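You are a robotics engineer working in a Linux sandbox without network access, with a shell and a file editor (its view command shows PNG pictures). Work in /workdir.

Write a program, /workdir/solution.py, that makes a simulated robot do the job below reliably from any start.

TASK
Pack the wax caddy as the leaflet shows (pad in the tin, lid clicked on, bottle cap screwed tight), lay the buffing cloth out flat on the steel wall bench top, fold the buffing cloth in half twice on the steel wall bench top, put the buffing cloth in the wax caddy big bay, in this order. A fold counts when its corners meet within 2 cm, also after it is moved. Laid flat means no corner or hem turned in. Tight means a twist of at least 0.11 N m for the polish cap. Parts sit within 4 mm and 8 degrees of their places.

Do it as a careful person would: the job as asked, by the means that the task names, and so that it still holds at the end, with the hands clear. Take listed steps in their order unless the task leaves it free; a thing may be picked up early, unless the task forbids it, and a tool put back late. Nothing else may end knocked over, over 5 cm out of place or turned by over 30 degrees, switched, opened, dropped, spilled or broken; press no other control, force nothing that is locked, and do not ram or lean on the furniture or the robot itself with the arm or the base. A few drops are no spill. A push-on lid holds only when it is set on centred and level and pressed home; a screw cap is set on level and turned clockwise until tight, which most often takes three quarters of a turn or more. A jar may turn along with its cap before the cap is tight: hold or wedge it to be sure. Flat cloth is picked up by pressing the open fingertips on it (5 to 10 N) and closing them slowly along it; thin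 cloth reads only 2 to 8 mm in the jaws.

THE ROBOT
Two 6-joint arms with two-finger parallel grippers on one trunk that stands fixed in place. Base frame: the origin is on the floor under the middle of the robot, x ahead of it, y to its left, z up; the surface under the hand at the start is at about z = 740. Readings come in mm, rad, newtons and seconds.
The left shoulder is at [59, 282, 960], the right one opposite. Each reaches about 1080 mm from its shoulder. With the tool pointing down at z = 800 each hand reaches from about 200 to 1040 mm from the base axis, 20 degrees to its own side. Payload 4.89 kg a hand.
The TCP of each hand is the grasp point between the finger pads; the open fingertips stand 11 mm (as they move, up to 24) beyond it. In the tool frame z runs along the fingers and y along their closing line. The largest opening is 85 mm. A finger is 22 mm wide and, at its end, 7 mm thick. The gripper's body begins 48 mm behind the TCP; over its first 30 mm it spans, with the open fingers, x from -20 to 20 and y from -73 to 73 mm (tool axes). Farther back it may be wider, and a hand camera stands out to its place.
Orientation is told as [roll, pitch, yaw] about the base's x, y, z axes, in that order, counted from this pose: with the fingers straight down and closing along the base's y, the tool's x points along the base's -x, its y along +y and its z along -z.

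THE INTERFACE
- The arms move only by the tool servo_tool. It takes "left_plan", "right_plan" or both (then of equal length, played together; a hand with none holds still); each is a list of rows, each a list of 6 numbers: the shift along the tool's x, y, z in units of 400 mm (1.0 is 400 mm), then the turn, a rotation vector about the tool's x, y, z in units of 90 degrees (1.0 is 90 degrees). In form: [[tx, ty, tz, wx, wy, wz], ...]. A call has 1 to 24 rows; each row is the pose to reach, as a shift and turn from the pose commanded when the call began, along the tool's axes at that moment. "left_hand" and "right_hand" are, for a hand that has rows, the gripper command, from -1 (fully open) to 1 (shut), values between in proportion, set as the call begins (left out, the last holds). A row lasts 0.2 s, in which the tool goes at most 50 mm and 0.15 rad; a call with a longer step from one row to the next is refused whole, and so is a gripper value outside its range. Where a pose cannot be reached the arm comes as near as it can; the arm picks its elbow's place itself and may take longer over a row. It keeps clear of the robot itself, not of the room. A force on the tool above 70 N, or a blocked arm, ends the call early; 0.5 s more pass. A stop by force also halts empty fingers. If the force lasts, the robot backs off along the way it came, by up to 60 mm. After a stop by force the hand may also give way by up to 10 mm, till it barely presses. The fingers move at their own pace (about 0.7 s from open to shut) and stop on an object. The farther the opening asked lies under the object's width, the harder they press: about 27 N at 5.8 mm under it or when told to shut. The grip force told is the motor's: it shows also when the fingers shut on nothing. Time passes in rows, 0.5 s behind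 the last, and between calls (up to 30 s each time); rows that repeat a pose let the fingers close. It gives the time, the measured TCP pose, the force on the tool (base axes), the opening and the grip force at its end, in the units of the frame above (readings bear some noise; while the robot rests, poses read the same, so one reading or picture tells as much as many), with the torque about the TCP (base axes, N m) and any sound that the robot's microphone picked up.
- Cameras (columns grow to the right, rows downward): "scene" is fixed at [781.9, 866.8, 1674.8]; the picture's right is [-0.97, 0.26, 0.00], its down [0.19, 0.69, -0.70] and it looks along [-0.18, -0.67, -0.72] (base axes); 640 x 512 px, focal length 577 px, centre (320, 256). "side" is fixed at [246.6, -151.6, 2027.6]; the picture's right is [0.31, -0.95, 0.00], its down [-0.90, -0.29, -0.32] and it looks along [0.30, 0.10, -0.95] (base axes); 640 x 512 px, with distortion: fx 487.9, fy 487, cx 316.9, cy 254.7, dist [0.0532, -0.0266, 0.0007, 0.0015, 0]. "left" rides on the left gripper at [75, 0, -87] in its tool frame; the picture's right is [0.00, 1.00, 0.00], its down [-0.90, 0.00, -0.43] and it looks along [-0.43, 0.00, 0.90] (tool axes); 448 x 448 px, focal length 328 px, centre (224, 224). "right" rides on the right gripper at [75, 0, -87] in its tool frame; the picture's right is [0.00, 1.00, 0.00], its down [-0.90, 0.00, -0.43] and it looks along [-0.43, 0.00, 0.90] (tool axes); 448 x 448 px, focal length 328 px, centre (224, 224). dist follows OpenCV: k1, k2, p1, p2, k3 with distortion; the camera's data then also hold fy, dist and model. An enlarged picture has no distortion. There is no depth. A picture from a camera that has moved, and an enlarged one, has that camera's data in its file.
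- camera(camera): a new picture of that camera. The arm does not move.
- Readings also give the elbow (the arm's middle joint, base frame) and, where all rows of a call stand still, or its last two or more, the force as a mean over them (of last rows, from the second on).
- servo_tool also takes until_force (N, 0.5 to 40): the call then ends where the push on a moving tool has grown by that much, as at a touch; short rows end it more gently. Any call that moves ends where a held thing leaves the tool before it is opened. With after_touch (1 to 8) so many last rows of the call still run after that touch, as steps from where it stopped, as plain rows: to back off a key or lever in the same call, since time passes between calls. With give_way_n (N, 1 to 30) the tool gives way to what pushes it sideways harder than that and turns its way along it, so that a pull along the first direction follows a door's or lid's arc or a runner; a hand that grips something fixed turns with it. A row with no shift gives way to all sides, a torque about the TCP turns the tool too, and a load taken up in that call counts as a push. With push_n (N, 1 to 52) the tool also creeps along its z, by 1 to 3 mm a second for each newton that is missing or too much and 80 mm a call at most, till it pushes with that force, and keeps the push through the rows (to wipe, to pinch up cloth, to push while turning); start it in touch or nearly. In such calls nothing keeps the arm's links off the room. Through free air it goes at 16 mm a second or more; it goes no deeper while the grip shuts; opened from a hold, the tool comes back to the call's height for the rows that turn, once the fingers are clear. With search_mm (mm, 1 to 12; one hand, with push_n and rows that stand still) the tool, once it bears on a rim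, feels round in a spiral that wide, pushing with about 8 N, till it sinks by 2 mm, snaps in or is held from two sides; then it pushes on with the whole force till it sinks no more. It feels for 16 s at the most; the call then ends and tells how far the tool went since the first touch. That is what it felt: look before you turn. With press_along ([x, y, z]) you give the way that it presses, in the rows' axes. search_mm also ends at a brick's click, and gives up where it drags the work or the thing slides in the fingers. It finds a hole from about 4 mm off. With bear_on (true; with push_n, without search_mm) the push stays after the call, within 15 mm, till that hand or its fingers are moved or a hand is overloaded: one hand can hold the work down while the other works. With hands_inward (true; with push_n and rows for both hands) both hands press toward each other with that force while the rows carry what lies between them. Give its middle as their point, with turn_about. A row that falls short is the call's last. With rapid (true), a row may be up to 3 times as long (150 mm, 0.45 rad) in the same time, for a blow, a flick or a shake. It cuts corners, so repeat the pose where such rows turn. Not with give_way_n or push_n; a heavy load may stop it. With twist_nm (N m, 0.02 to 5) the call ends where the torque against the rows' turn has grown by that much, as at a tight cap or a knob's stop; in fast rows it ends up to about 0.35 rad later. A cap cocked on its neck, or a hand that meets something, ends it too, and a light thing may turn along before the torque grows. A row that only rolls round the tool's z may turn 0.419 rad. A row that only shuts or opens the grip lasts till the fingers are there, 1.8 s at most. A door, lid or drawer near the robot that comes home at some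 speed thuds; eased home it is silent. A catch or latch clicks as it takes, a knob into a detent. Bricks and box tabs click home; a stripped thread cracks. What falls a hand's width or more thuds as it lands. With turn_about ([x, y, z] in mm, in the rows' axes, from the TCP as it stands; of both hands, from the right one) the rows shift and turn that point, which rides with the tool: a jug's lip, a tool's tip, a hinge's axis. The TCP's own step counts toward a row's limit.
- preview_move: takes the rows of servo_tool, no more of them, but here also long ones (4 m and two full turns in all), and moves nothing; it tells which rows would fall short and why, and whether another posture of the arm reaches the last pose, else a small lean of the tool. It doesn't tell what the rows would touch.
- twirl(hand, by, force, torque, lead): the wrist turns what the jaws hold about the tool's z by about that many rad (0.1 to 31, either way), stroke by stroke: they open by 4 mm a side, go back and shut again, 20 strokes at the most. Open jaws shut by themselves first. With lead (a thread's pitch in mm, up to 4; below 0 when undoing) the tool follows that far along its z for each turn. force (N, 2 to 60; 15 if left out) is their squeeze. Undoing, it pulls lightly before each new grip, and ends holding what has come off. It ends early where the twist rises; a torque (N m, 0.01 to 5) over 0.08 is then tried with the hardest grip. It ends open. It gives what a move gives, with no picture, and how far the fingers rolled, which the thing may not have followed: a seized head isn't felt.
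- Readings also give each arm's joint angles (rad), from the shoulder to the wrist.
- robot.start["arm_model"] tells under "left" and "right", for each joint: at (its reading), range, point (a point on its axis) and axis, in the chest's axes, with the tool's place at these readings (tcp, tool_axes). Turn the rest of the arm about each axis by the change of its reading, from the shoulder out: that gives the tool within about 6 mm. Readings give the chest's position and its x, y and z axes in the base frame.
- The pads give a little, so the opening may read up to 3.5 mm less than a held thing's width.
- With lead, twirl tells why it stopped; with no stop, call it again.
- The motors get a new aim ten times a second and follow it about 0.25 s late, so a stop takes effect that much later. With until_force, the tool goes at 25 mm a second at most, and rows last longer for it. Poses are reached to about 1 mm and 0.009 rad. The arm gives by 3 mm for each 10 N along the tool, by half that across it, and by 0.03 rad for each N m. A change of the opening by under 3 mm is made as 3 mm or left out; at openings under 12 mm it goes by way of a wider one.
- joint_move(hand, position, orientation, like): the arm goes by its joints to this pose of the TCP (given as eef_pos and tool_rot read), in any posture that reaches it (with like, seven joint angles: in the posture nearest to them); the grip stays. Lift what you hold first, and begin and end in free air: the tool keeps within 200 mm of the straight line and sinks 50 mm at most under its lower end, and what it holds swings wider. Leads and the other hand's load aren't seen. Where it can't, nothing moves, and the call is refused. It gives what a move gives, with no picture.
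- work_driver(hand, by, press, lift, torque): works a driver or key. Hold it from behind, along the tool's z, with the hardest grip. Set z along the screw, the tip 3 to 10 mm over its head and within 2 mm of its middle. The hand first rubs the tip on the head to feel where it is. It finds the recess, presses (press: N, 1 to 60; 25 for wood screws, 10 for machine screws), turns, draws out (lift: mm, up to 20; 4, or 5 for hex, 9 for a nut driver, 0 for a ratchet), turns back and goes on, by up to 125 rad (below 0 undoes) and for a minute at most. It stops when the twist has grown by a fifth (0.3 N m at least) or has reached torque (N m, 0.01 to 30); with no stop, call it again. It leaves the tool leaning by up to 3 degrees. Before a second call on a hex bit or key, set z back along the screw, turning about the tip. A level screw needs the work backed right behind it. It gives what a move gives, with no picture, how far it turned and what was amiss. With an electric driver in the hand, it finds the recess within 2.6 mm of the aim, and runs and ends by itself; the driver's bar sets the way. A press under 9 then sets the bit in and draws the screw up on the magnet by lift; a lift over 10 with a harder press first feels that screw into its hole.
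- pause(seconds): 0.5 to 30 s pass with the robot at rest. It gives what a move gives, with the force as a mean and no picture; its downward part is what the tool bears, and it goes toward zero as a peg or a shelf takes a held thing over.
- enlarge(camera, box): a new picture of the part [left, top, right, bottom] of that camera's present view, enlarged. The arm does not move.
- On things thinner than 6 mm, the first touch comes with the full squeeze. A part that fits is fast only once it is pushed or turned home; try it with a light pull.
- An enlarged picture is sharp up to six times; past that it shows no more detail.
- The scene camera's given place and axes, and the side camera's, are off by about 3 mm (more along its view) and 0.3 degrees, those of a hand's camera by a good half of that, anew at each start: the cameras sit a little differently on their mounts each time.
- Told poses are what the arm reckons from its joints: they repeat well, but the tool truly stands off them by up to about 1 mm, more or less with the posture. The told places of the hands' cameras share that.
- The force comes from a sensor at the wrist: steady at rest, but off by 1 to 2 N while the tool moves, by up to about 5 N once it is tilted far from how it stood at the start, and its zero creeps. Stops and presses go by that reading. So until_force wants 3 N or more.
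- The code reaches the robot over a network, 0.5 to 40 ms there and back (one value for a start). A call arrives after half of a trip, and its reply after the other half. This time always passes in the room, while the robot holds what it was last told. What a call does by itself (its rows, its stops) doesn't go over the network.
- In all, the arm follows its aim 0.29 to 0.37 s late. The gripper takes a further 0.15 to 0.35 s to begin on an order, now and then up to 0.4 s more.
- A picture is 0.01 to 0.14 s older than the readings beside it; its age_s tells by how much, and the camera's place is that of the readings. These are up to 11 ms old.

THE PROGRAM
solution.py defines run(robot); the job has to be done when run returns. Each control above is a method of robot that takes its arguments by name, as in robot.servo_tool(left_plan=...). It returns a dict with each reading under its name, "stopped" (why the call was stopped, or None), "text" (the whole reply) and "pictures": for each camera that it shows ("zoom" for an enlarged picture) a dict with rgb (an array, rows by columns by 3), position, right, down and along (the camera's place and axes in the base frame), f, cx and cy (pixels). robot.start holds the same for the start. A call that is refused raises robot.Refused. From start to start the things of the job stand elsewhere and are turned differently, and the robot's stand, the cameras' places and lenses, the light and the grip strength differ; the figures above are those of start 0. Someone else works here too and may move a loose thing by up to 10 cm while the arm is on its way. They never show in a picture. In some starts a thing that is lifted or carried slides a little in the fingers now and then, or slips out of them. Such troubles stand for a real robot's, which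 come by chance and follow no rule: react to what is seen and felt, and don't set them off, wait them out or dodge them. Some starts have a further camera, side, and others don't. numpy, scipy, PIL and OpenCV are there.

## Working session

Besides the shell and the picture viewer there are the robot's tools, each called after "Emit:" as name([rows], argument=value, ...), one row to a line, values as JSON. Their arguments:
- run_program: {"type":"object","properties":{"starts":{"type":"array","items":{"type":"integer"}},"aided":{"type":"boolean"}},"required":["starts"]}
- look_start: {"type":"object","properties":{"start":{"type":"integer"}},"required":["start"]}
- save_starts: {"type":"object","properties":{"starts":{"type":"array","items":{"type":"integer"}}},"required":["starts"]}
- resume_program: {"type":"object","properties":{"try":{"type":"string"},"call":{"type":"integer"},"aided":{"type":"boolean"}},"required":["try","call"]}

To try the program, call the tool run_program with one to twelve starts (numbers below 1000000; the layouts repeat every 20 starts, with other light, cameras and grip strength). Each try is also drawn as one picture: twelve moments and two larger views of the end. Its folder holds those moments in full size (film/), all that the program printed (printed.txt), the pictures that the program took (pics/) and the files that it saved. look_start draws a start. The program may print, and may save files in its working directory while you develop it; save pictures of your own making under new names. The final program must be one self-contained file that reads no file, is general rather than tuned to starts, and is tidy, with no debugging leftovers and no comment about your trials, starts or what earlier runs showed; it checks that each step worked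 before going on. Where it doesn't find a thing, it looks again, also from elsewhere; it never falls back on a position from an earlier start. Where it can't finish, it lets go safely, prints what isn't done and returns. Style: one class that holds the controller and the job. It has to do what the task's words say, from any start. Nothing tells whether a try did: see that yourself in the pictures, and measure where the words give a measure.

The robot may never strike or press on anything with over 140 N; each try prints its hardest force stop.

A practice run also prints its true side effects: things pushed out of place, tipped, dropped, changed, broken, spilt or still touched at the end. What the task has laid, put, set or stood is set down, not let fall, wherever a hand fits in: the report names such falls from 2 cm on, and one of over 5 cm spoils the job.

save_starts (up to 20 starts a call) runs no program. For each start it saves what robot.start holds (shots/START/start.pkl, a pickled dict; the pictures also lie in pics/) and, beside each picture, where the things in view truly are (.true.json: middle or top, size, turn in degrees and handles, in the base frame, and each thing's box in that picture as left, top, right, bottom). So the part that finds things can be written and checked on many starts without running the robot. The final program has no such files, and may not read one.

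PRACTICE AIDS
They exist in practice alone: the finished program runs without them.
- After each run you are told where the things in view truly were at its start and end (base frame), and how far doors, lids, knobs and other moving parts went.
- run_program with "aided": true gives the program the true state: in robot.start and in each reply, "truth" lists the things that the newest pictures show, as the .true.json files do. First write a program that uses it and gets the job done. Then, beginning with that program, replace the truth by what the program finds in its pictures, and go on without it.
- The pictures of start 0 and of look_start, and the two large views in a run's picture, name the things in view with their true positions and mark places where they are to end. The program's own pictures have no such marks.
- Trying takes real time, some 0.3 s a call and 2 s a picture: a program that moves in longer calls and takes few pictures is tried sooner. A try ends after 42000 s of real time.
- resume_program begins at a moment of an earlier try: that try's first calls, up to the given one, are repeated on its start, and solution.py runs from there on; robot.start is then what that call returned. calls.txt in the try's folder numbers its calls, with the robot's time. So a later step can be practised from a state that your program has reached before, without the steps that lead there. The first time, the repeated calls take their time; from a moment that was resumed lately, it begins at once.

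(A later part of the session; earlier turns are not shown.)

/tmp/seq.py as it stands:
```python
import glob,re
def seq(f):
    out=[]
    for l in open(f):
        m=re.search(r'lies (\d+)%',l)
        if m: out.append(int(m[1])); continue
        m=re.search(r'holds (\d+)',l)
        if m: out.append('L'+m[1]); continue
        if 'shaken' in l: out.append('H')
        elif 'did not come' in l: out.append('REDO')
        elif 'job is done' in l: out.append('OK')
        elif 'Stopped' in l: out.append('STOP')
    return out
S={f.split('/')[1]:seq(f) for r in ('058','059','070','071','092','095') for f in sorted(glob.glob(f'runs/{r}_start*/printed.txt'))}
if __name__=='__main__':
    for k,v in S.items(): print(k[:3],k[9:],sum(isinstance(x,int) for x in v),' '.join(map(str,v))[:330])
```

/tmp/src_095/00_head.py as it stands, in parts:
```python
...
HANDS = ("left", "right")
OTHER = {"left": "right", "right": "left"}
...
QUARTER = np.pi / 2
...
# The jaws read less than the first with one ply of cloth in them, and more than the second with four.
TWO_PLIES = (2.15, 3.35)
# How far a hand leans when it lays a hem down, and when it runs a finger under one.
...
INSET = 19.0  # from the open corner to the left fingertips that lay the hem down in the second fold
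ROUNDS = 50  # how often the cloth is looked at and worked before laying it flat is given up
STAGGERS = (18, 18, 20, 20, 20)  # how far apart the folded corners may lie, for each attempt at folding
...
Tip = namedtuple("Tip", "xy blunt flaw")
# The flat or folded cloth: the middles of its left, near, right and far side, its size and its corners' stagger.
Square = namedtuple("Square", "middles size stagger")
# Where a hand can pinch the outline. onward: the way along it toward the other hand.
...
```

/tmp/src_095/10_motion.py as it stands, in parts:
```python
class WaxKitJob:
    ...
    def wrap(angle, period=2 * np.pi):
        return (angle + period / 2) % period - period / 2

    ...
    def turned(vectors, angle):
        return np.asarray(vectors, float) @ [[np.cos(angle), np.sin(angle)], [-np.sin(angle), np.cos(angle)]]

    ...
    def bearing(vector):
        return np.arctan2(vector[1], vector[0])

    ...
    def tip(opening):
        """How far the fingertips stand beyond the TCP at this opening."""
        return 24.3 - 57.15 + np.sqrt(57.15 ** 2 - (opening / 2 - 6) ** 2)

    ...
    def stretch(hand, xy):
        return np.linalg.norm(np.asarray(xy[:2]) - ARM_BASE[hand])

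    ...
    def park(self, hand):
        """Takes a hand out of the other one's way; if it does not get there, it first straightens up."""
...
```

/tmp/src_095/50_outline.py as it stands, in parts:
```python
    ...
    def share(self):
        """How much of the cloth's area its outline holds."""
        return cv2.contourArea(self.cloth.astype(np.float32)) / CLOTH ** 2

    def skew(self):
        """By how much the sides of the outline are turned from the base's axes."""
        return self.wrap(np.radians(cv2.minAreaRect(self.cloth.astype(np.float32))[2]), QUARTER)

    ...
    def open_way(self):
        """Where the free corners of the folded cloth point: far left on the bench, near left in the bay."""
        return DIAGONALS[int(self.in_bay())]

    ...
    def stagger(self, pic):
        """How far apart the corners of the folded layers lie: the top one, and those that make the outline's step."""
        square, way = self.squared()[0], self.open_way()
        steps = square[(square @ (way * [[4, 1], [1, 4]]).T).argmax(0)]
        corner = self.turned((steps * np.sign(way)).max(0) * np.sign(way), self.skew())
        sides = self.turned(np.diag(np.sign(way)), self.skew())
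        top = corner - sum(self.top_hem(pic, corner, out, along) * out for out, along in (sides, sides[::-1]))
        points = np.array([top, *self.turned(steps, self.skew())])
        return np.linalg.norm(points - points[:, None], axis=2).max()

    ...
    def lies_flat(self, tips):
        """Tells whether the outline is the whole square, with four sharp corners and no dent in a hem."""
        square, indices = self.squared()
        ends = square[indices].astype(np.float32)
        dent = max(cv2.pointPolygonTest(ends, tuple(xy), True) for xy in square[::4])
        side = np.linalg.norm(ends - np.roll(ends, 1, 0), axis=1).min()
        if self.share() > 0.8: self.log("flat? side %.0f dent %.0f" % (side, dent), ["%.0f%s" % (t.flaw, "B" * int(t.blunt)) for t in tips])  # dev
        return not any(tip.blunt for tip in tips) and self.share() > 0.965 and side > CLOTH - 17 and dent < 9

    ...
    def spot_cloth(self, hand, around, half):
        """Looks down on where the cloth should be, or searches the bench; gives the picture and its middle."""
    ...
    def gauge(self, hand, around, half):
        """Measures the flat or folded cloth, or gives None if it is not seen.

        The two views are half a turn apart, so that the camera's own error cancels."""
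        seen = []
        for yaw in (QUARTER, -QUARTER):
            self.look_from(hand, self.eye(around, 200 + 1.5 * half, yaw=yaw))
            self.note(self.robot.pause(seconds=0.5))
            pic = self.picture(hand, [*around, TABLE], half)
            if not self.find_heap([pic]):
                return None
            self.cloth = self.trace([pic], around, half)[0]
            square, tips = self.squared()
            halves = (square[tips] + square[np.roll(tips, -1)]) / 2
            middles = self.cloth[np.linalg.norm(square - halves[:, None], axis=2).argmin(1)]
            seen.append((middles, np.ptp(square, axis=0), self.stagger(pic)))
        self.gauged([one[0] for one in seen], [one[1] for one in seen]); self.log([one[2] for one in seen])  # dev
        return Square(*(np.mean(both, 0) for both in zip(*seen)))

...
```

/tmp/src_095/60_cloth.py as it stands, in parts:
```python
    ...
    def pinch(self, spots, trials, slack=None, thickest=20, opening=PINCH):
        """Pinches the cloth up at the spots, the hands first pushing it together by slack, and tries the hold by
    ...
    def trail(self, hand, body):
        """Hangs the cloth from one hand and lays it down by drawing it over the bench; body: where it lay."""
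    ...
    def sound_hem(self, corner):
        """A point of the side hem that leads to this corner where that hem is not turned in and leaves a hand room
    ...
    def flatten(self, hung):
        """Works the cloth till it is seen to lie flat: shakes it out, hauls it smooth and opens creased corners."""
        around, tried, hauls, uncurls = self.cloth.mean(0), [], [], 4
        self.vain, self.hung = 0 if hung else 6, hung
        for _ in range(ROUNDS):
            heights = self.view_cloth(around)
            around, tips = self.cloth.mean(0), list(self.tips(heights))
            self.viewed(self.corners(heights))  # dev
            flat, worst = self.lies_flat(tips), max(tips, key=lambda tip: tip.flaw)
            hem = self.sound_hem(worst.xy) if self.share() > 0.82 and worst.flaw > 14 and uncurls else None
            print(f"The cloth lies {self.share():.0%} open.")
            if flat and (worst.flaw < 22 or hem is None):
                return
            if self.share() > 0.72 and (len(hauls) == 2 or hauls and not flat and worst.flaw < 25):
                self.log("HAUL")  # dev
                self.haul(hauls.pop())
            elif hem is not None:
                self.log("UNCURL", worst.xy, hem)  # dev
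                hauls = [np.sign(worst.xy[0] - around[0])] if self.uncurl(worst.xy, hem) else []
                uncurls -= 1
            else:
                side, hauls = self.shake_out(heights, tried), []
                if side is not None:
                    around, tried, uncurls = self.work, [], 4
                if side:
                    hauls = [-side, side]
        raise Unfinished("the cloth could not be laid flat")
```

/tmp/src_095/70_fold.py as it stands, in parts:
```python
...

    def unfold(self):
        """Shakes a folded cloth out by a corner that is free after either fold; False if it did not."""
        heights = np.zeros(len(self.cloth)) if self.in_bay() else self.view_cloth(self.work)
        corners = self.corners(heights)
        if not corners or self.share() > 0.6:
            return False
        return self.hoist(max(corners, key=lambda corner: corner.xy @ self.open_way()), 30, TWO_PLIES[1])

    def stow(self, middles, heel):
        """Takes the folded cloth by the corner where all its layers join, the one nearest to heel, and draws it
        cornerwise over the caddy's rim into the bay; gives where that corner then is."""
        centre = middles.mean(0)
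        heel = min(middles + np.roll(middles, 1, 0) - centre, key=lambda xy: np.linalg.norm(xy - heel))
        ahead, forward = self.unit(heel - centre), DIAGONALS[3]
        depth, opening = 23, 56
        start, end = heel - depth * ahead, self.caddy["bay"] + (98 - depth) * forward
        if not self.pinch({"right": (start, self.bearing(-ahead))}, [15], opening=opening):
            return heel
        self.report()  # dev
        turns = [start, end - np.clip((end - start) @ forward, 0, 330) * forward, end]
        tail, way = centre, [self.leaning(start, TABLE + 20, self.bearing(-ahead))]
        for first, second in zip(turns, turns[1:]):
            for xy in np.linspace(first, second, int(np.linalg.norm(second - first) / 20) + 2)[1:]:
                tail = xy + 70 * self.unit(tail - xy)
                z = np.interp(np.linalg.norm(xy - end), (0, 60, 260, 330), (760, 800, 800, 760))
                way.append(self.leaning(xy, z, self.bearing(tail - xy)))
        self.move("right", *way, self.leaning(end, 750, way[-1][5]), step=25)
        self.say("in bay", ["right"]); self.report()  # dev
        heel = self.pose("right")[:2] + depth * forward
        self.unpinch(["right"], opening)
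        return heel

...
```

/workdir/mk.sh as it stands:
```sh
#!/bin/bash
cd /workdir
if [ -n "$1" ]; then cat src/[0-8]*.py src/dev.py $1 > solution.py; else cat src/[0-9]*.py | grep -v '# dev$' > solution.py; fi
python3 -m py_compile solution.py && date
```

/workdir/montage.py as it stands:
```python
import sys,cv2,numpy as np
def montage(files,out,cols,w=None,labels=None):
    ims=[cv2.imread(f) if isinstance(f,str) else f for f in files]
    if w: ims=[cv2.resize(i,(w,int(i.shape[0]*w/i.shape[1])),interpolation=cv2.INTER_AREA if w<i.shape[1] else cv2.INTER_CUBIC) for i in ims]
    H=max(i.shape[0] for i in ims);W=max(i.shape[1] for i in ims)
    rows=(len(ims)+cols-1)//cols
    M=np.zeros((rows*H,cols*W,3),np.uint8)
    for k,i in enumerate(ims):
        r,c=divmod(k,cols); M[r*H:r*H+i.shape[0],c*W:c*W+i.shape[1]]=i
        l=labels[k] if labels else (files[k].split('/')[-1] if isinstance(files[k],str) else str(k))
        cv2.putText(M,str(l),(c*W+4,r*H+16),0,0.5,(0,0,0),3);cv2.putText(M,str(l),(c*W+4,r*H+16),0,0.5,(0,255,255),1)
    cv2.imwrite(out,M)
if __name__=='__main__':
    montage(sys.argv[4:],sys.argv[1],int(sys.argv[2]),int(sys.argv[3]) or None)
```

```bash
cd /workdir && for d in runs/056_start10[0-5] runs/069_start*; do echo $d; grep -h "GAUGE\|flat?" $d/log.txt | cut -c1-150 | tail -4; done
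```

```text
runs/056_start100
[2972 494.4] flat? side 287 dent 0 ['6', '4', '3', '7']
[2993 501.7] GAUGE p70 size [296.  297.4] spread 415 [[696, 163, 741], [705, -131, 741], [411, -139, 741], [406, 153, 741]] mid [[551.9, 158.6], [408.
[3675 569.3] GAUGE p81 size [154.1 152.2] spread 13 [[633, 123, 741], [635, 117, 741], [631, 122, 751], [639, 116, 750]] mid [[562.5, 118.1], [489.8, 
[4048 601.6] GAUGE p84 size [156.1 156.4] spread 9 [[613, -308, 746], [615, -311, 745], [616, -313, 752], [619, -305, 750]] mid [[687.2, -309.0], [612
runs/056_start101
[2983 490.6] flat? side 283 dent 1 ['6', '4', '7', '8']
[3007 497.8] GAUGE p75 size [296.9 297.4] spread 416 [[732, -124, 741], [435, -138, 743], [430, 158, 741], [724, 161, 741]] mid [[576.6, 161.0], [431.
[3750 567.8] GAUGE p86 size [150.7 152.9] spread 11 [[635, 116, 741], [630, 119, 750], [635, 115, 749], [634, 119, 744]] mid [[561.4, 116.4], [490.3, 
[4085 597.2] GAUGE p89 size [153.  153.5] spread 13 [[567, -307, 745], [570, -316, 754], [573, -306, 754], [569, -307, 747]] mid [[644.1, -307.7], [56
runs/056_start102
[2995 491.1] flat? side 291 dent 5 ['5', '12', '8', '5']
[3021 499.3] GAUGE p75 size [299.1 299.6] spread 415 [[707, 195, 741], [697, -100, 741], [401, -85, 743], [417, 206, 744]] mid [[561.6, 201.2], [406.8
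[3738 569.7] GAUGE p86 size [153.6 156.7] spread 15 [[641, 133, 741], [643, 128, 741], [634, 137, 749], [647, 132, 743]] mid [[573.0, 133.8], [498.6, 
[4037 598.5] GAUGE p89 size [154.5 155.4] spread 17 [[616, -248, 746], [616, -248, 745], [619, -259, 757], [620, -246, 750]] mid [[691.0, -245.0], [61
runs/056_start103
[3159 525.0] flat? side 290 dent 4 ['9', '7', '16', '7']
[3181 533.1] GAUGE p78 size [298.1 296.9] spread 414 [[695, 160, 742], [681, -133, 742], [395, -115, 753], [405, 175, 743]] mid [[550.4, 168.2], [395.
[3933 601.7] GAUGE p89 size [153.  153.4] spread 15 [[633, 115, 743], [635, 112, 741], [629, 116, 749], [642, 109, 745]] mid [[566.8, 111.0], [494.2, 
[4224 631.4] GAUGE p92 size [152.9 155.5] spread 17 [[582, -296, 747], [584, -296, 745], [582, -308, 754], [589, -293, 751]] mid [[656.8, -301.4], [57
runs/056_start104
[2758 475.6] flat? side 294 dent 1 ['5', '7', '6', '8']
[2783 483.9] GAUGE p71 size [299.9 300.7] spread 416 [[652, 210, 741], [654, -86, 744], [359, -85, 741], [359, 207, 742]] mid [[505.4, 210.6], [357.0,
[3621 559.9] GAUGE p82 size [150.9 154.6] spread 13 [[612, 128, 742], [613, 125, 741], [603, 132, 746], [615, 128, 744]] mid [[542.5, 126.9], [469.9, 
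[3959 590.2] GAUGE p85 size [154.1 151.8] spread 10 [[536, -241, 746], [538, -242, 745], [532, -249, 750], [536, -241, 748]] mid [[611.0, -246.2], [52
runs/056_start105
[2914 506.7] flat? side 290 dent 2 ['8', '7', '8', '6']
[2937 514.1] GAUGE p73 size [299.5 300.4] spread 415 [[704, -139, 741], [410, -142, 742], [404, 147, 741], [700, 155, 743]] mid [[552.6, 153.4], [406.
[3757 586.0] GAUGE p84 size [154.  153.7] spread 15 [[626, 123, 742], [632, 122, 748], [640, 119, 742], [627, 125, 743]] mid [[563.3, 116.3], [497.6, 
[4066 616.2] GAUGE p87 size [159.6 155.7] spread 15 [[613, -304, 746], [624, -312, 752], [624, -299, 748], [616, -304, 748]] mid [[691.5, -299.5], [61
runs/069_start173
[ 451 784.5] flat? side 284 dent 2 ['8', '6', '7', '6']
[ 456 791.8] GAUGE p45 size [296.9 298.5] spread 414 [[402, 151, 742], [697, 157, 746], [695, -138, 741], [402, -134, 742]] mid [[548.8, 153.2], [402.
[ 683 866.4] GAUGE p56 size [154.4 153.1] spread 10 [[656, 121, 744], [648, 122, 744], [646, 119, 742], [651, 122, 749]] mid [[578.1, 124.1], [504.2, 
[ 778 899.3] GAUGE p59 size [151.5 152.9] spread 9 [[620, -286, 751], [618, -287, 750], [617, -289, 749], [620, -295, 752]] mid [[689.3, -289.0], [615
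```

```bash
cd /workdir && python3 /tmp/seq.py | awk '$3>=17' | cut -c1-420; python3 /tmp/seq.py | awk '{print $3}' | sort -n | tr '\n' ' '
```

```text
058 152 20 30 32 H 25 26 H 24 H 22 21 H 29 H 26 H 26 L165 34 H 27 28 L270 33 34 L166 60 H 33 31 L244 52 L272 65 L204 STOP
070 187 40 29 H 36 34 L349 44 L215 78 95 95 88 94 94 92 97 REDO 35 L293 60 L227 43 L186 67 L215 72 L177 63 L141 56 L158 64 L145 52 L159 54 L147 53 L161 50 H 34 L306 48 50 L197 66 L204 70 L205 72 92 91 92 92 92 L205 90 96 97 REDO 25 25 H STOP
071 192 17 30 34 H 23 H 25 26 L224 32 L215 37 L228 90 94 89 95 89 96 L205 83 93 93 97 OK
092 202 18 29 H 33 L220 37 37 L227 52 50 H 26 H 22 L146 30 30 L180 60 L208 78 85 79 L190 77 92 89 97 OK
095 215 50 33 H 31 31 L292 56 L240 60 L145 70 L351 32 35 36 36 L202 50 49 H 31 30 L245 29 29 30 29 L190 33 H 36 35 L330 39 L161 62 L162 54 L161 52 L315 78 L205 70 L205 85 92 90 90 91 96 90 L204 84 96 93 93 92 92 L206 94 97 93 92 93 93 96 L204 85 96 93 STOP
095 218 21 30 H 21 H 27 H 29 L151 33 34 H 30 L265 65 L189 73 89 94 92 98 REDO 29 L207 40 L257 44 45 H 34 L292 44 L208 94 98 OK
095 219 57 31 H 31 L325 84 86 94 L205 85 98 REDO 26 H 23 H 20 H 31 L309 42 L188 27 H 26 H 21 H 29 H 29 H 25 H 26 H 23 H 24 L164 61 L174 62 L174 61 L174 64 L176 59 L161 62 L147 54 L144 39 38 H 35 38 L305 37 38 37 39 38 H 26 H 25 L192 57 60 L189 85 91 87 93 90 93 96 L205 90 95 97 92 96 91 96 89 L205 95 STOP
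095 223 96 31 H 37 L357 31 30 H 37 35 L253 43 L267 73 71 L197 71 L159 78 L174 80 L129 69 L203 63 L255 53 L222 58 H 32 L255 33 L248 43 H 29 L307 35 L193 59 H 24 26 H 29 L162 44 L270 40 L226 29 29 H 23 23 23 H 31 L205 93 95 83 86 85 L204 82 96 88 96 88 88 93 97 REDO 24 24 H 25 H 30 L175 43 L161 68 L160 70 L130 71 L226 49 L196 82 93 95 91 95 
0 0 0 4 4 4 5 5 5 5 5 5 5 5 5 5 5 5 5 5 5 5 5 5 5 5 5 5 5 5 6 6 6 6 6 6 6 6 6 6 7 7 7 7 7 7 7 7 7 8 8 8 8 8 9 9 10 10 11 11 12 12 13 15 17 18 20 21 40 50 57 96 
```

```bash
cd /workdir && ./mk.sh && python3 /tmp/dec.py 0.1 0.45 219:6:20 218:0:7 152 2>&1 | tail -3; ls runs/10[0-2]_start197/pics | grep scene | head -30
```

```text
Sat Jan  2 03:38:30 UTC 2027
    st,*rng=st.split(':'); run=[k for k in D if k.endswith('start'+st)][0]
                               ~~~~~~~~~~~~~~~~~~~~~~~~~~~~~~~~~~~~~~~~^^^
IndexError: list index out of range
513_scene.json
513_scene.png
520_scene.json
520_scene.png
524_scene.json
524_scene.png
513_scene.json
513_scene.png
528_scene.json
528_scene.png
530_scene.json
530_scene.png
535_scene.json
535_scene.png
513_scene.json
513_scene.png
528_scene.json
528_scene.png
530_scene.json
530_scene.png
535_scene.json
535_scene.png
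```

```bash
cd /workdir && python3 /tmp/dec.py 0.1 0.45 219:6:20 218:0:7 223:19:31 2>&1 | tail -3
```

```text
25
```

View /workdir/m1.png

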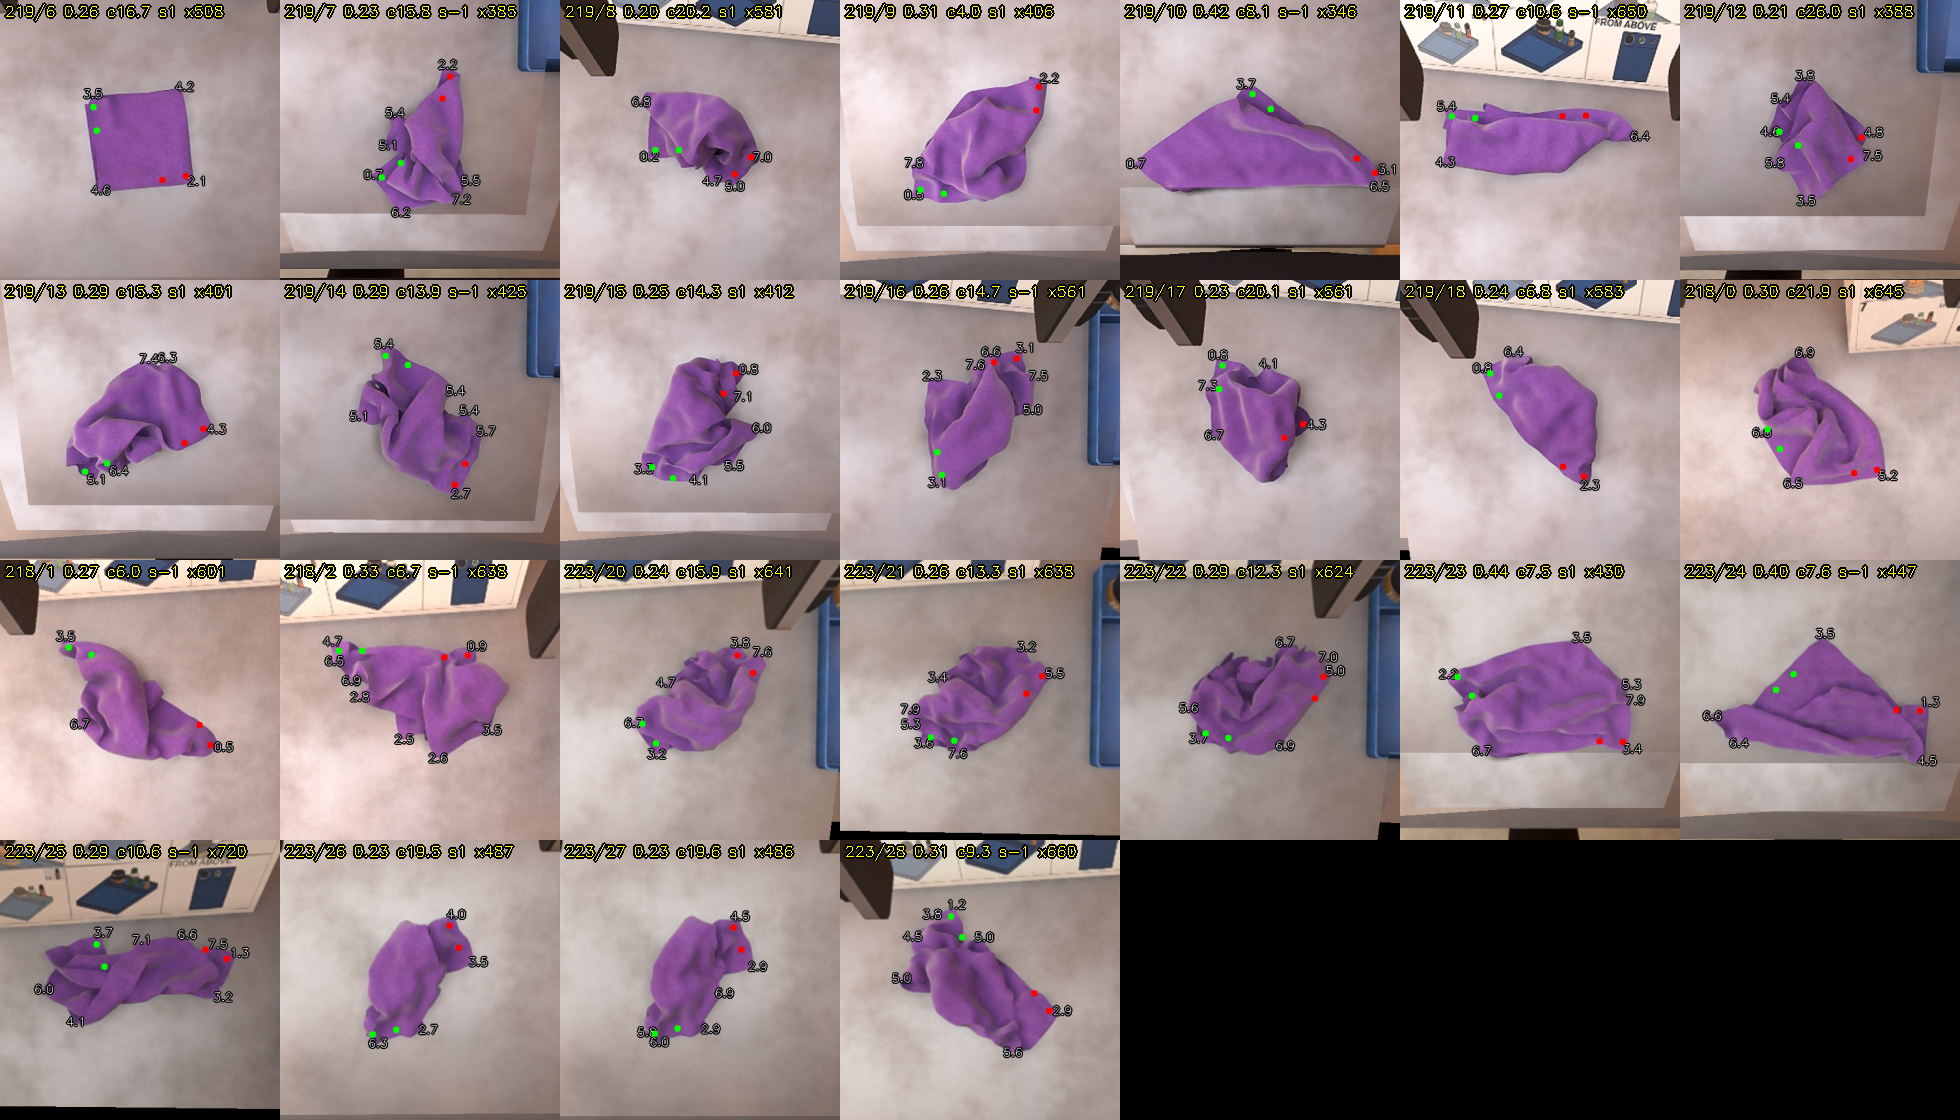

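```bash
cd /workdir && cat src/20_camera.py; grep -l "hang" runs/09[6-9]_start197/printed.txt runs/10?_start197/printed.txt; cat runs/100_start197/printed.txt | cut -c1-200; python3 montage.py m1.png 4 480 runs/098_start197/pics/*scene.png runs/099_start197/pics/*scene.png runs/100_start197/pics/*scene.png
```

```text
    # ------------------------------------------------------------------- cameras

    def picture(self, hand, around=None, half=None):
        """A hand camera's whole view, the open fingers blanked; or half (mm) each side of a point, enlarged."""
        if around is None:
            pic = self.note(self.robot.camera(camera=hand))["pictures"][hand]
            image = pic["rgb"].astype(np.float32)
            image[262:, :125] = image[262:, 325:] = image[425:] = np.nan
            return {**pic, "image": image}
        pose = self.pose(hand)
        axes = self.axes(pose)
        lens = {"position": pose[:3] + axes @ LENS, "right": axes[:, 1], "down": axes @ [-0.902, 0, -0.431],
                "along": axes @ [-0.431, 0, 0.902], "f": 328, "cx": 224, "cy": 224}
        size = np.clip(half * 328 / ((np.asarray(around) - lens["position"]) @ lens["along"]), 38, 223)
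        middle = np.clip(self.project(lens, around), size, 448 - size)
        box = [int(round(edge)) for edge in (*(middle - size), *(middle + size))]
        pic = self.note(self.robot.enlarge(camera=hand, box=box))["pictures"]["zoom"]
        return {**pic, "image": pic["rgb"].astype(np.float32)}

    def eye(self, xy, height, offset=(0, 0), yaw=0.0):
        """The pose in which the camera, so high over the bench and so far aside, sees xy clear of the fingers."""
        pose = np.array([0, 0, 0, -np.arctan2(offset[1], height), 0.235 + np.arctan2(offset[0], height), yaw])
        pose[:3] = [*(xy + self.turned(offset, yaw)), TABLE + height] - self.axes(pose) @ LENS
        return pose

    def vantage(self, hand, xy, height, offset=(0, 0)):
        """Like eye, but from as much nearer to the arm's base as its reach needs."""
        while self.span(hand, self.eye(xy, height, offset)) > 790 and np.linalg.norm(offset) < 400:
            offset = offset + 10 * self.unit(ARM_BASE[hand] - xy - offset)
        return self.eye(xy, height, offset)

    def overhead(self, xy, z, yaw):
        """The upright pose in which the camera stands over a point of the level z."""
        return self.at(xy + self.turned([LENS[0] - 10, 0], yaw), z + 190 + LENS[2], yaw)

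    @staticmethod
    def project(pic, points):
        """Pixel coordinates (column, row) of points of the base frame."""
        ray = np.asarray(points, float) - pic["position"]
        depth = np.maximum(ray @ pic["along"], 1e-3)
        return np.stack([pic["cx"] + pic["f"] * (ray @ pic["right"]) / depth,
                         pic["cy"] + pic["f"] * (ray @ pic["down"]) / depth], -1) - 0.5

    @staticmethod
    def grid(low, high, pitch):
        return np.moveaxis(np.mgrid[low[0]:high[0]:pitch, low[1]:high[1]:pitch], 0, -1)

    def sample(self, pic, points, z):
        """The colours at these points of the level z; NaN where the picture does not show them."""
        pixels = self.project(pic, np.concatenate([points, np.full((*points.shape[:-1], 1), z)], -1))
        return cv2.remap(pic["image"], pixels.astype(np.float32), None, cv2.INTER_LINEAR, borderValue=[np.nan] * 3)

    @staticmethod
    def tint(colours, name):
        """How clearly colours are of this kind: 0.5 is the border, 0 and 1 are sure."""
        red, green, blue = np.moveaxis(colours, -1, 0)
        top = np.maximum(np.maximum(red, green), blue) + 10
        excess = {
            "yellow": lambda: np.minimum(np.minimum(red, green) - blue - 0.18 * top, green - 0.7 * red) / top,
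            "orange": lambda: np.minimum(red - blue - 0.45 * top, 0.75 * red - green) / top,
            "amber": lambda: np.minimum(red - blue - 0.36 * top, 0.85 * red - green) / top,
            "green": lambda: (green - np.maximum(red, blue)) / top - 0.08,
            "blue": lambda: np.minimum(blue - red - 0.2 * top, green - red) / top,
            "purple": lambda: (np.minimum(red, blue) - green) * 3 / (red + green + blue + 30) - 0.17,
            "bluish": lambda: (blue - red) / top + 0.02,
            "dark": lambda: np.minimum((150 - top) / 400, np.minimum(red - green, red - blue) / top + 0.15),
            "white": lambda: np.minimum((top - 125) / 400, np.minimum(red, blue) / top - 0.54),
        }[name]()
        return np.clip(0.5 + 5 * excess, 0, 1)

    @staticmethod
    def mean_seen(layers, fewest=1):
        """The mean over the views that show a point; 0 where too few of them do."""
        seen = np.isfinite(layers).sum(0)
        return np.nansum(layers, 0) / np.maximum(seen, 1) * (seen >= fewest)

    @staticmethod
    def outline(mask):
        """The border of the largest patch of a mask, as array indices."""
        borders = cv2.findContours(mask.astype(np.uint8), cv2.RETR_EXTERNAL, cv2.CHAIN_APPROX_NONE)[0]
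        return max(borders, key=cv2.contourArea)[:, 0, ::-1] if borders else np.zeros((0, 2), int)
runs/101_start197/printed.txt
runs/102_start197/printed.txt
VAR trials=[(38,38,.785,36,2.5)]
start    o85.2 g0 [[4, 0, 1], [-5, 2, 10], [4, -2, 11], [-4, 0, 2]] 760.0 
TRIAL 38 38 0.785 36 2.5
  shut o1.9, at 25 o1.9
  up     o1.9 g38 [[-1, -6, 1], [-49, -46, 48], [-2, -6, 12], [-9, -4, 2]] 825.0 
  down   o42.0 g0 [[6, -2, 1], [-13, -22, 7], [4, -2, 15], [-1, -2, 4]] 762.0 
[]
```

View /workdir/m1.png

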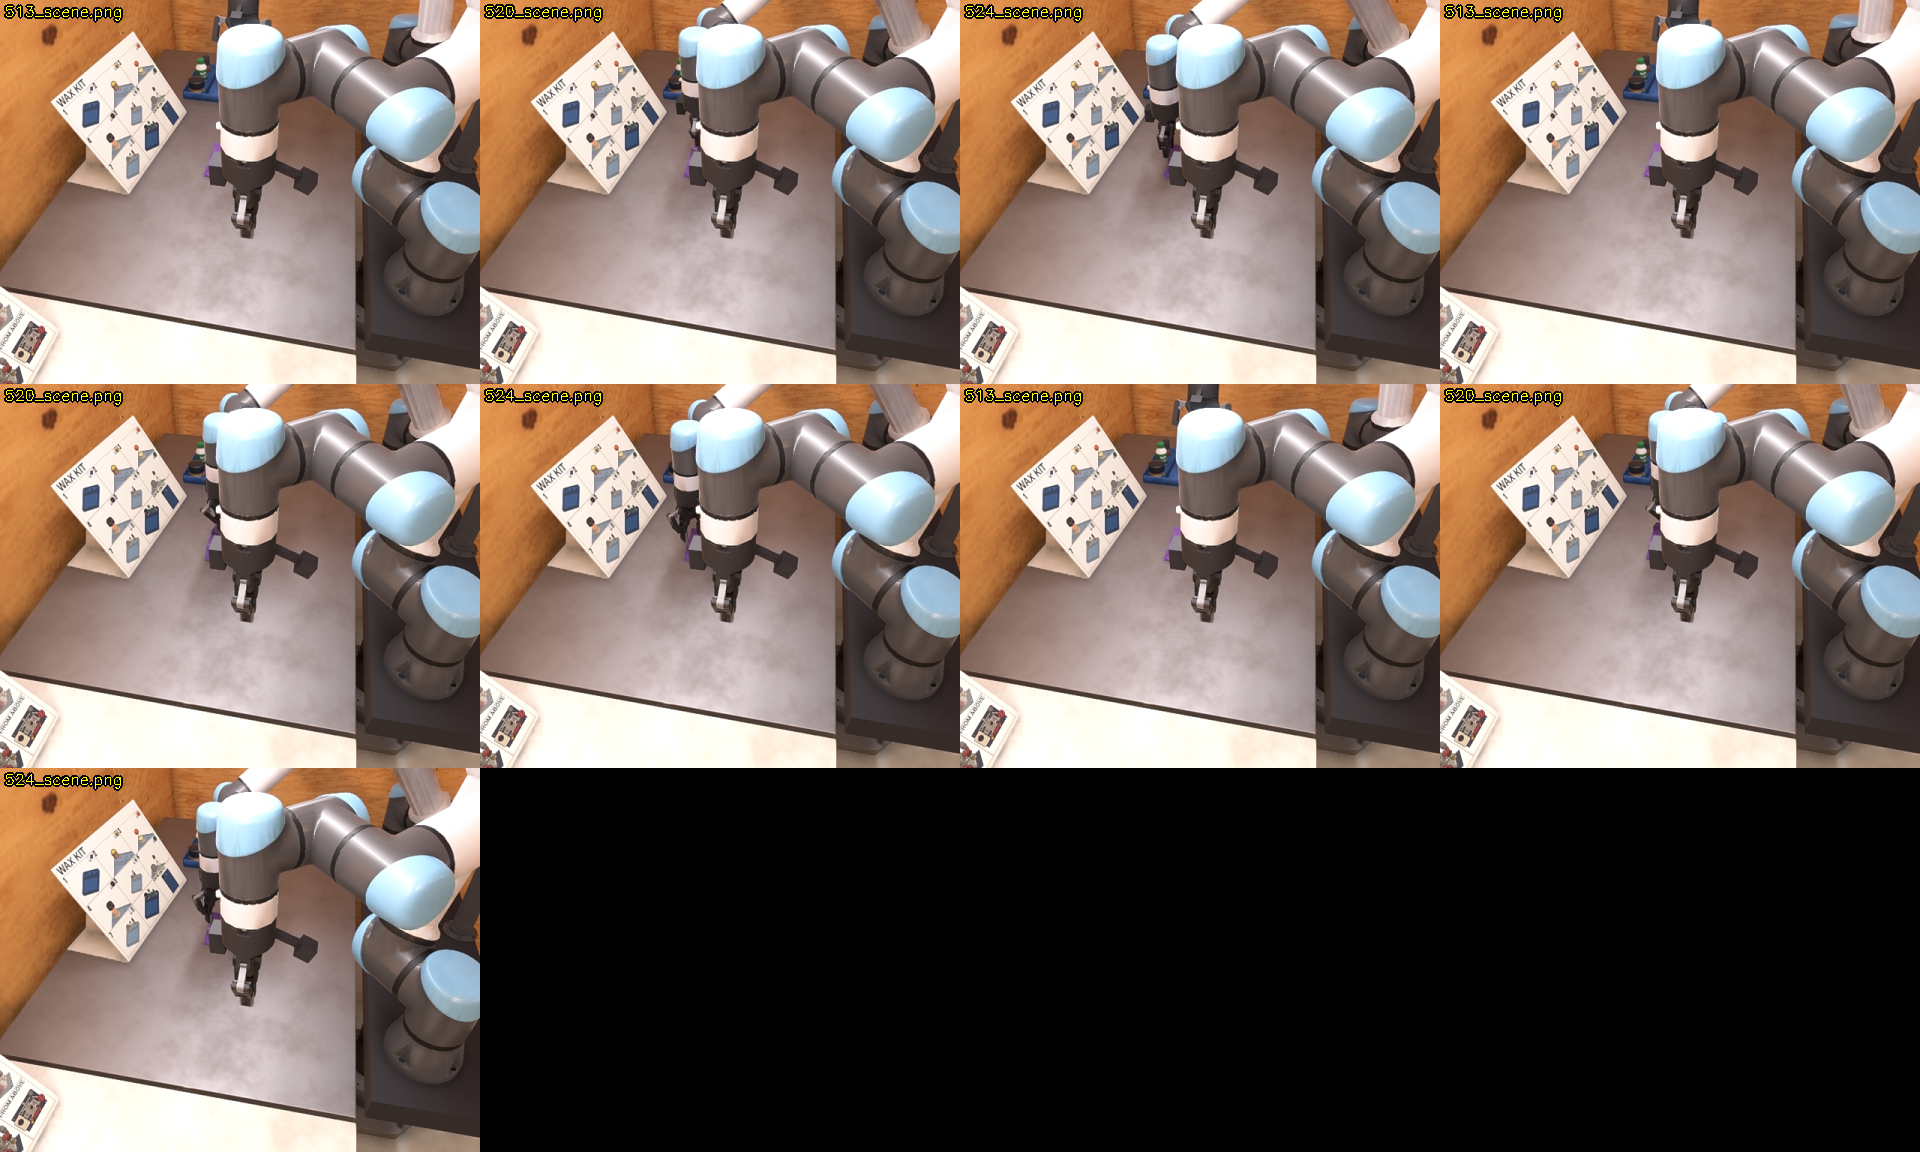

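```bash
cd /workdir && python3 - <<'E'
import re
def sub(f,a,b):
    t=open(f).read(); assert t.count(a)==1,(f,a,t.count(a)); open(f,'w').write(t.replace(a,b))
# head
sub('src/00_head.py','ROUNDS = 50 ','ROUNDS = 90 ')
sub('src/00_head.py','''# The flat or folded cloth: the middles of its left, near, right and far side, its size and its corners' stagger.
Square = namedtuple("Square", "middles size stagger")''','''# The flat or folded cloth: the middles of its left, near, right and far side, its size, the free corner of its top
# layer, and how far apart the corners of all layers lie.
Square = namedtuple("Square", "middles size top stagger")''')
sub('src/00_head.py','TWO_PLIES = (2.15, 3.35)','TWO_PLIES = (2.15, 3.1)')
# outline
sub('src/50_outline.py','''        """How far apart the corners of the folded layers lie: the top one, and those that make the outline's step."""''',
'''        """The free corner of the top layer, and how far apart it and the corners that make the outline's step lie."""''')
sub('src/50_outline.py','return np.linalg.norm(points - points[:, None], axis=2).max()','return top, np.linalg.norm(points - points[:, None], axis=2).max()')
sub('src/50_outline.py','np.ptp(square, axis=0), self.stagger(pic)))','np.ptp(square, axis=0), *self.stagger(pic)))')
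sub('src/50_outline.py','self.log([one[2] for one in seen])','self.log([one[3] for one in seen])')
sub('src/50_outline.py','self.share() > 0.965 and side','self.share() > 0.95 and side')
# flatten
sub('src/60_cloth.py','''        around, tried, hauls, uncurls = self.cloth.mean(0), [], [], 4''','''        around, tried, hauls, uncurls = self.cloth.mean(0), [], [], 0''')
sub('src/60_cloth.py','''            flat, worst = self.lies_flat(tips), max(tips, key=lambda tip: tip.flaw)
            hem = self.sound_hem(worst.xy) if self.share() > 0.82 and worst.flaw > 14 and uncurls else None
            print(f"The cloth lies {self.share():.0%} open.")
            if flat and (worst.flaw < 22 or hem is None):
                return
            if self.share() > 0.72 and (len(hauls) == 2 or hauls and not flat and worst.flaw < 25):
''','''            share, worst = self.share(), max(tips, key=lambda tip: tip.flaw)
            hem = self.sound_hem(worst.xy) if share > 0.82 and worst.flaw > 14 and uncurls < 4 else None
            print(f"The cloth lies {share:.0%} open.")
            if self.lies_flat(tips) and (uncurls or share > 0.965 and (worst.flaw < 22 or hem is None)):
                return
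            if share > 0.72 and (len(hauls) == 2 or hauls and (worst.flaw < 25 or not worst.blunt)):
''')
sub('src/60_cloth.py','uncurls -= 1','uncurls += 1')
sub('src/60_cloth.py','around, tried, uncurls = self.work, [], 4','around, tried, uncurls = self.work, [], 0')
# unfold
t=open('src/70_fold.py').read()
a=t.index('    def unfold(self):'); b=t.index('    def stow(self, middles, heel):')
t=t[:a]+'''    def unfold(self):
        """Shakes a folded cloth out by the free corner of its top layer alone; False if it did not."""
        middle = self.spot_cloth("right", self.cloth.mean(0), 310)[1]
        if self.share() > 0.6:
            return False
        folded = self.gauge("right", middle, np.ptp(self.cloth, axis=0).max() / 2 + 60)
        if folded is None:
            return False
        way = self.turned(self.open_way(), self.skew())
        hand = min(HANDS, key=lambda hand: self.stretch(hand, folded.top))
        self.park(OTHER[hand])
        for depth in (38, 50, 62):
            spot = folded.top - depth * way, self.wrap(self.bearing(way) - QUARTER, np.pi)
            if self.pinch({hand: spot}, (25, 60), thickest=TWO_PLIES[1]):
                self.trail(hand, -way)
                self.cloth += self.work - middle
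                return True
        return False

'''+t[b:]
open('src/70_fold.py','w').write(t)
E
cat exps/spoil.py; grep -h -B1 -A6 "SPREAD" runs/05[167]_start*/log.txt | grep -E "trial|taut|VIEW" | cut -c1-150 | head -20
```

```text
def spoil(s,k):
    h=np.zeros(len(s.cloth)); cost,spots,side=s.best_hem(s.corners(h),h,30,[]); w=s.take_hem(spots,20)
    if w is None: return
    low=HANDS[k%2]; s.log('SPOIL',side,low,'knot' if k%3==0 else '')
    def go(steps,**o): s.follow({hd:[s.leaning(s.work+(side*x,SIDE[hd]*(w/2-3*(t>0))),TABLE+z+(t if hd!=low else 0),0) for x,z,t in steps] for hd in HANDS},**o)
    go([(70,315,45)],step=30,hold=2); go([(95,262,45),(120,222,45),(40,195,45),(-80,110,30),(-162,70,0),(-200,26,0)],step=25)
    s.abreast([(s.work+(side*-192,0),TABLE+1,0,(0,0))],w-16,step=10); s.stand(dict.fromkeys(HANDS,40),rows=3,push_n=5)
    s.follow({hd:[s.pose(hd)+[0,SIDE[hd]*28,0,0,0,0]] for hd in HANDS},step=6,push_n=5); s.lift_off(HANDS)
    s.spot_cloth('left',s.work,310)
    if k%3==0:
        way=np.array([side,SIDE[low]]); xy=s.cloth[(s.cloth@way).argmax()]-way*(13,30); s.park(OTHER[low])
        if s.pinch({low:(xy,0.0)},[15]): s.move(low,s.pose(low)-[0,0,12,0,0,0]); s.unpinch([low])
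    s.haul(side)
def run(robot):
    import traceback,os,re
    k=int((re.findall(r'start(\d+)',os.getcwd()) or [0])[-1]); s=Dev(robot); s.SWING=k not in(106,108,113,114); s.PEEK=True; s.LIMIT=4100; s.log('VAR',s.SWING)
    try:
        s.sweep(); s.work=np.array([min(760, s.leaflet[:, 0].min() - 45) - 195, max(s.caddy["bay"][1] + 380, 10)])
        s.flatten(); s.log('FLAT 1')
        if time.time()-s.T0<3000:
            spoil(s,k); s.lays=0; s.SWING=True; s.cloth=s.cloth+0; s.flatten(); s.log('FLAT 2')
        s.log('DONE')
    except Exception as e: s.log('FAILED',repr(e),traceback.format_exc()[-600:])
[1589 374.0] trial | l [624.7, 222.9, 787.1] F[0.1, -0.2, -0.4] o2.4 g28.9 | r [497.4, 88.5, 787.2] F[-0.3, 0.3, 0.0] o2.4 g29.1  
[1604 375.6] trial | l [626.1, 222.6, 834.9] F[0.2, -0.7, -0.3] o2.4 g29.0 | r [498.2, 89.5, 835.8] F[-0.4, 0.2, -0.2] o2.4 g29.5  
[1684 383.0] taut 313 | l [473.8, 256.1, 1090.1] F[0.2, -2.5, -0.4] o2.4 g28.8 | r [473.2, -56.7, 1089.6] F[-0.3, 2.1, 0.4] o2.4 g29.0 stopped in row 
[1939 419.0] trial | l [651.0, 237.0, 787.6] F[0.5, -0.6, -0.8] o2.8 g7.3 | r [485.7, 127.8, 786.6] F[-0.6, 0.2, -0.3] o2.4 g28.3  
[1957 420.6] trial | l [650.4, 237.0, 835.3] F[0.1, -0.6, -1.0] o2.8 g7.4 | r [485.6, 127.8, 835.3] F[-0.5, 0.4, -0.4] o2.4 g29.0  
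[2010 425.8] taut 213 | l [473.7, 206.6, 1090.6] F[0.2, -2.7, -0.6] o2.8 g7.0 | r [474.9, -6.2, 1090.4] F[-0.4, 2.3, -0.2] o2.4 g28.9 stopped in row 5
[1742 415.1] trial | l [652.8, 159.2, 787.4] F[0.7, 0.3, -1.4] o2.3 g27.6 | r [491.7, 19.2, 787.4] F[0.4, 0.0, -0.3] o2.3 g28.0  
[1762 416.8] trial | l [653.3, 159.1, 836.0] F[0.2, 0.5, -0.7] o2.3 g27.8 | r [492.7, 19.5, 836.1] F[0.3, -0.1, -0.1] o2.3 g28.1  
[1854 425.9] taut 359 | l [515.2, 189.9, 1090.1] F[0.2, -1.8, -1.1] o2.3 g27.4 | r [515.2, -169.0, 1090.0] F[0.3, 1.3, -0.3] o2.3 g27.7 stopped in row
[2058 456.3] trial | l [380.7, 186.8, 788.3] F[0.5, -0.1, -1.2] o2.3 g27.9 | r [497.5, 31.5, 787.7] F[-0.2, 0.2, 0.1] o2.3 g27.6  
[2075 458.0] trial | l [380.6, 185.9, 836.7] F[0.0, -0.3, -0.4] o2.3 g28.0 | r [497.5, 32.2, 836.0] F[0.2, -0.4, -0.4] o2.3 g27.8  
[2126 462.8] taut 213 | l [515.5, 116.6, 1089.3] F[0.3, -2.6, -0.9] o2.3 g28.0 | r [516.0, -96.2, 1090.2] F[0.0, 2.5, 0.1] o2.3 g27.9 stopped in row 6
[1672 411.8] trial | l [639.2, 156.5, 787.1] F[-0.2, 0.3, 1.1] o2.8 g5.3 | r [494.8, 41.2, 787.4] F[0.3, -0.1, -0.4] o2.4 g24.6  
[1688 413.4] trial | l [640.8, 156.4, 836.0] F[0.0, -0.1, 0.7] o2.8 g4.4 | r [496.0, 41.0, 835.9] F[0.5, 0.0, -0.5] o2.4 g25.0  
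[1769 422.3] taut 342 | l [509.0, 180.7, 1089.5] F[-0.1, -1.8, 0.6] o3.2 g4.8 | r [510.7, -161.4, 1089.3] F[0.3, 2.3, -0.3] o2.4 g25.1 stopped in row 
[2004 453.5] trial | l [370.0, 180.0, 789.5] F[-0.5, 0.6, 0.6] o2.4 g24.6 | r [490.2, 32.8, 787.9] F[0.4, 0.0, -0.1] o2.4 g24.6  
[2022 455.2] trial | l [369.7, 180.0, 835.9] F[-0.2, 0.7, 0.5] o2.4 g24.6 | r [489.5, 33.5, 835.6] F[0.3, 0.0, -0.3] o2.4 g24.4  
[2068 460.1] taut 212 | l [509.5, 116.4, 1090.0] F[-0.8, -2.4, 0.8] o2.4 g24.6 | r [507.9, -95.8, 1090.0] F[0.8, 2.1, -0.2] o2.4 g24.3 stopped in row 
[1230 315.1] trial | l [757.6, 239.6, 786.9] F[0.8, 10.0, -1.2] o2.4 g20.9 | r [718.7, 103.5, 787.0] F[-0.6, -9.4, 0.8] o2.0 g21.3  
[1251 316.8] trial | l [758.2, 239.0, 836.6] F[-2.8, 9.5, 0.7] o2.4 g20.6 | r [718.3, 103.4, 836.4] F[3.6, -9.0, -0.4] o2.0 g20.7  
```

```bash
cd /workdir && python3 - <<'E'
import glob,re,numpy as np
R=[]
for f in sorted(glob.glob('runs/0[4-6]*_start*/log.txt')):
    L=open(f).read().split('\n')
    for i,l in enumerate(L):
        if 'SPREAD' in l:
            o=[];w=None;sh=None
            for m in L[i+1:i+25]:
                if 'trial' in m: o+= [tuple(map(float,x)) for x in re.findall(r' o([\d.]+) g([\d.]+)',m)]
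                t=re.search(r'taut (\d+)',m)
                if t: w=int(t[1])
                t=re.search(r'VIEW p\d+ ([\d.]+)',m)
                if t: sh=float(t[1]); break
            if o and sh: R.append((max(x[0] for x in o),[x[1] for x in o if x[0]==max(y[0] for y in o)][0],w,sh))
for lo,hi in ((0,2.7),(2.7,3.1),(3.1,3.35),(3.35,4),(4,30)):
    r=[x for x in R if lo<x[0]<=hi]; print(lo,hi,len(r),[(x[0],int(x[1]),x[2],round(x[3],2)) for x in r][:30] if lo>3 else np.mean([x[3] for x in r if x[2]]))
E
```

```text
0 2.7 108 0.7180485436893203
2.7 3.1 82 0.712051948051948
3.1 3.35 16 [(3.2, 9, 137, 0.72), (3.2, 32, 247, 0.67), (3.2, 24, 281, 0.53), (3.2, 6, 231, 0.75), (3.2, 40, 137, 0.65), (3.2, 5, 244, 0.35), (3.2, 20, None, 0.35), (3.2, 43, 274, 0.68), (3.2, 7, 357, 0.4), (3.2, 9, 326, 0.4), (3.2, 5, 186, 0.75), (3.2, 2, 215, 0.95), (3.2, 6, 223, 0.36), (3.2, 26, 280, 0.59), (3.3, 2, 213, 0.95), (3.3, 23, 270, 0.32)]
3.35 4 26 [(3.9, 25, 223, 0.62), (3.5, 24, 173, 0.53), (3.4, 28, 124, 0.6), (4.0, 4, 200, 0.75), (3.6, 5, 232, 0.73), (3.5, 25, 173, 0.33), (3.5, 24, 296, 0.51), (3.5, 37, 214, 0.56), (4.0, 21, 200, 0.39), (3.5, 37, 215, 0.46), (3.5, 38, 214, 0.47), (3.5, 37, 214, 0.56), (3.5, 5, 242, 0.48), (3.6, 20, None, 0.42), (3.6, 20, None, 0.39), (3.9, 29, None, 0.3), (3.6, 21, None, 0.44), (3.6, 8, None, 0.29), (3.6, 5, None, 0.28), (3.5, 11, None, 0.31), (3.5, 5, None, 0.35), (3.6, 4, None, 0.3), (3.6, 22, None, 0.31), (4.0, 21, None, 0.3), (3.6, 7, 185, 0.35), (3.6, 3, None, 0.27)]
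4 30 17 [(5.8, 13, 189, 0.76), (5.0, 15, 205, 0.75), (4.1, 24, 215, 0.43), (6.8, 4, 213, 0.44), (10.4, 27, 202, 0.97), (7.3, 19, 214, 0.84), (5.3, 20, 207, 0.33), (5.6, 3, 185, 0.36), (4.1, 29, 218, 0.48), (4.4, 4, None, 0.4), (4.1, 5, None, 0.48), (4.3, 4, None, 0.45), (5.2, 15, 222, 0.38), (10.6, 25, None, 0.89), (8.0, 29, None, 0.26), (5.1, 10, None, 0.35), (4.1, 3, 272, 0.62)]
```

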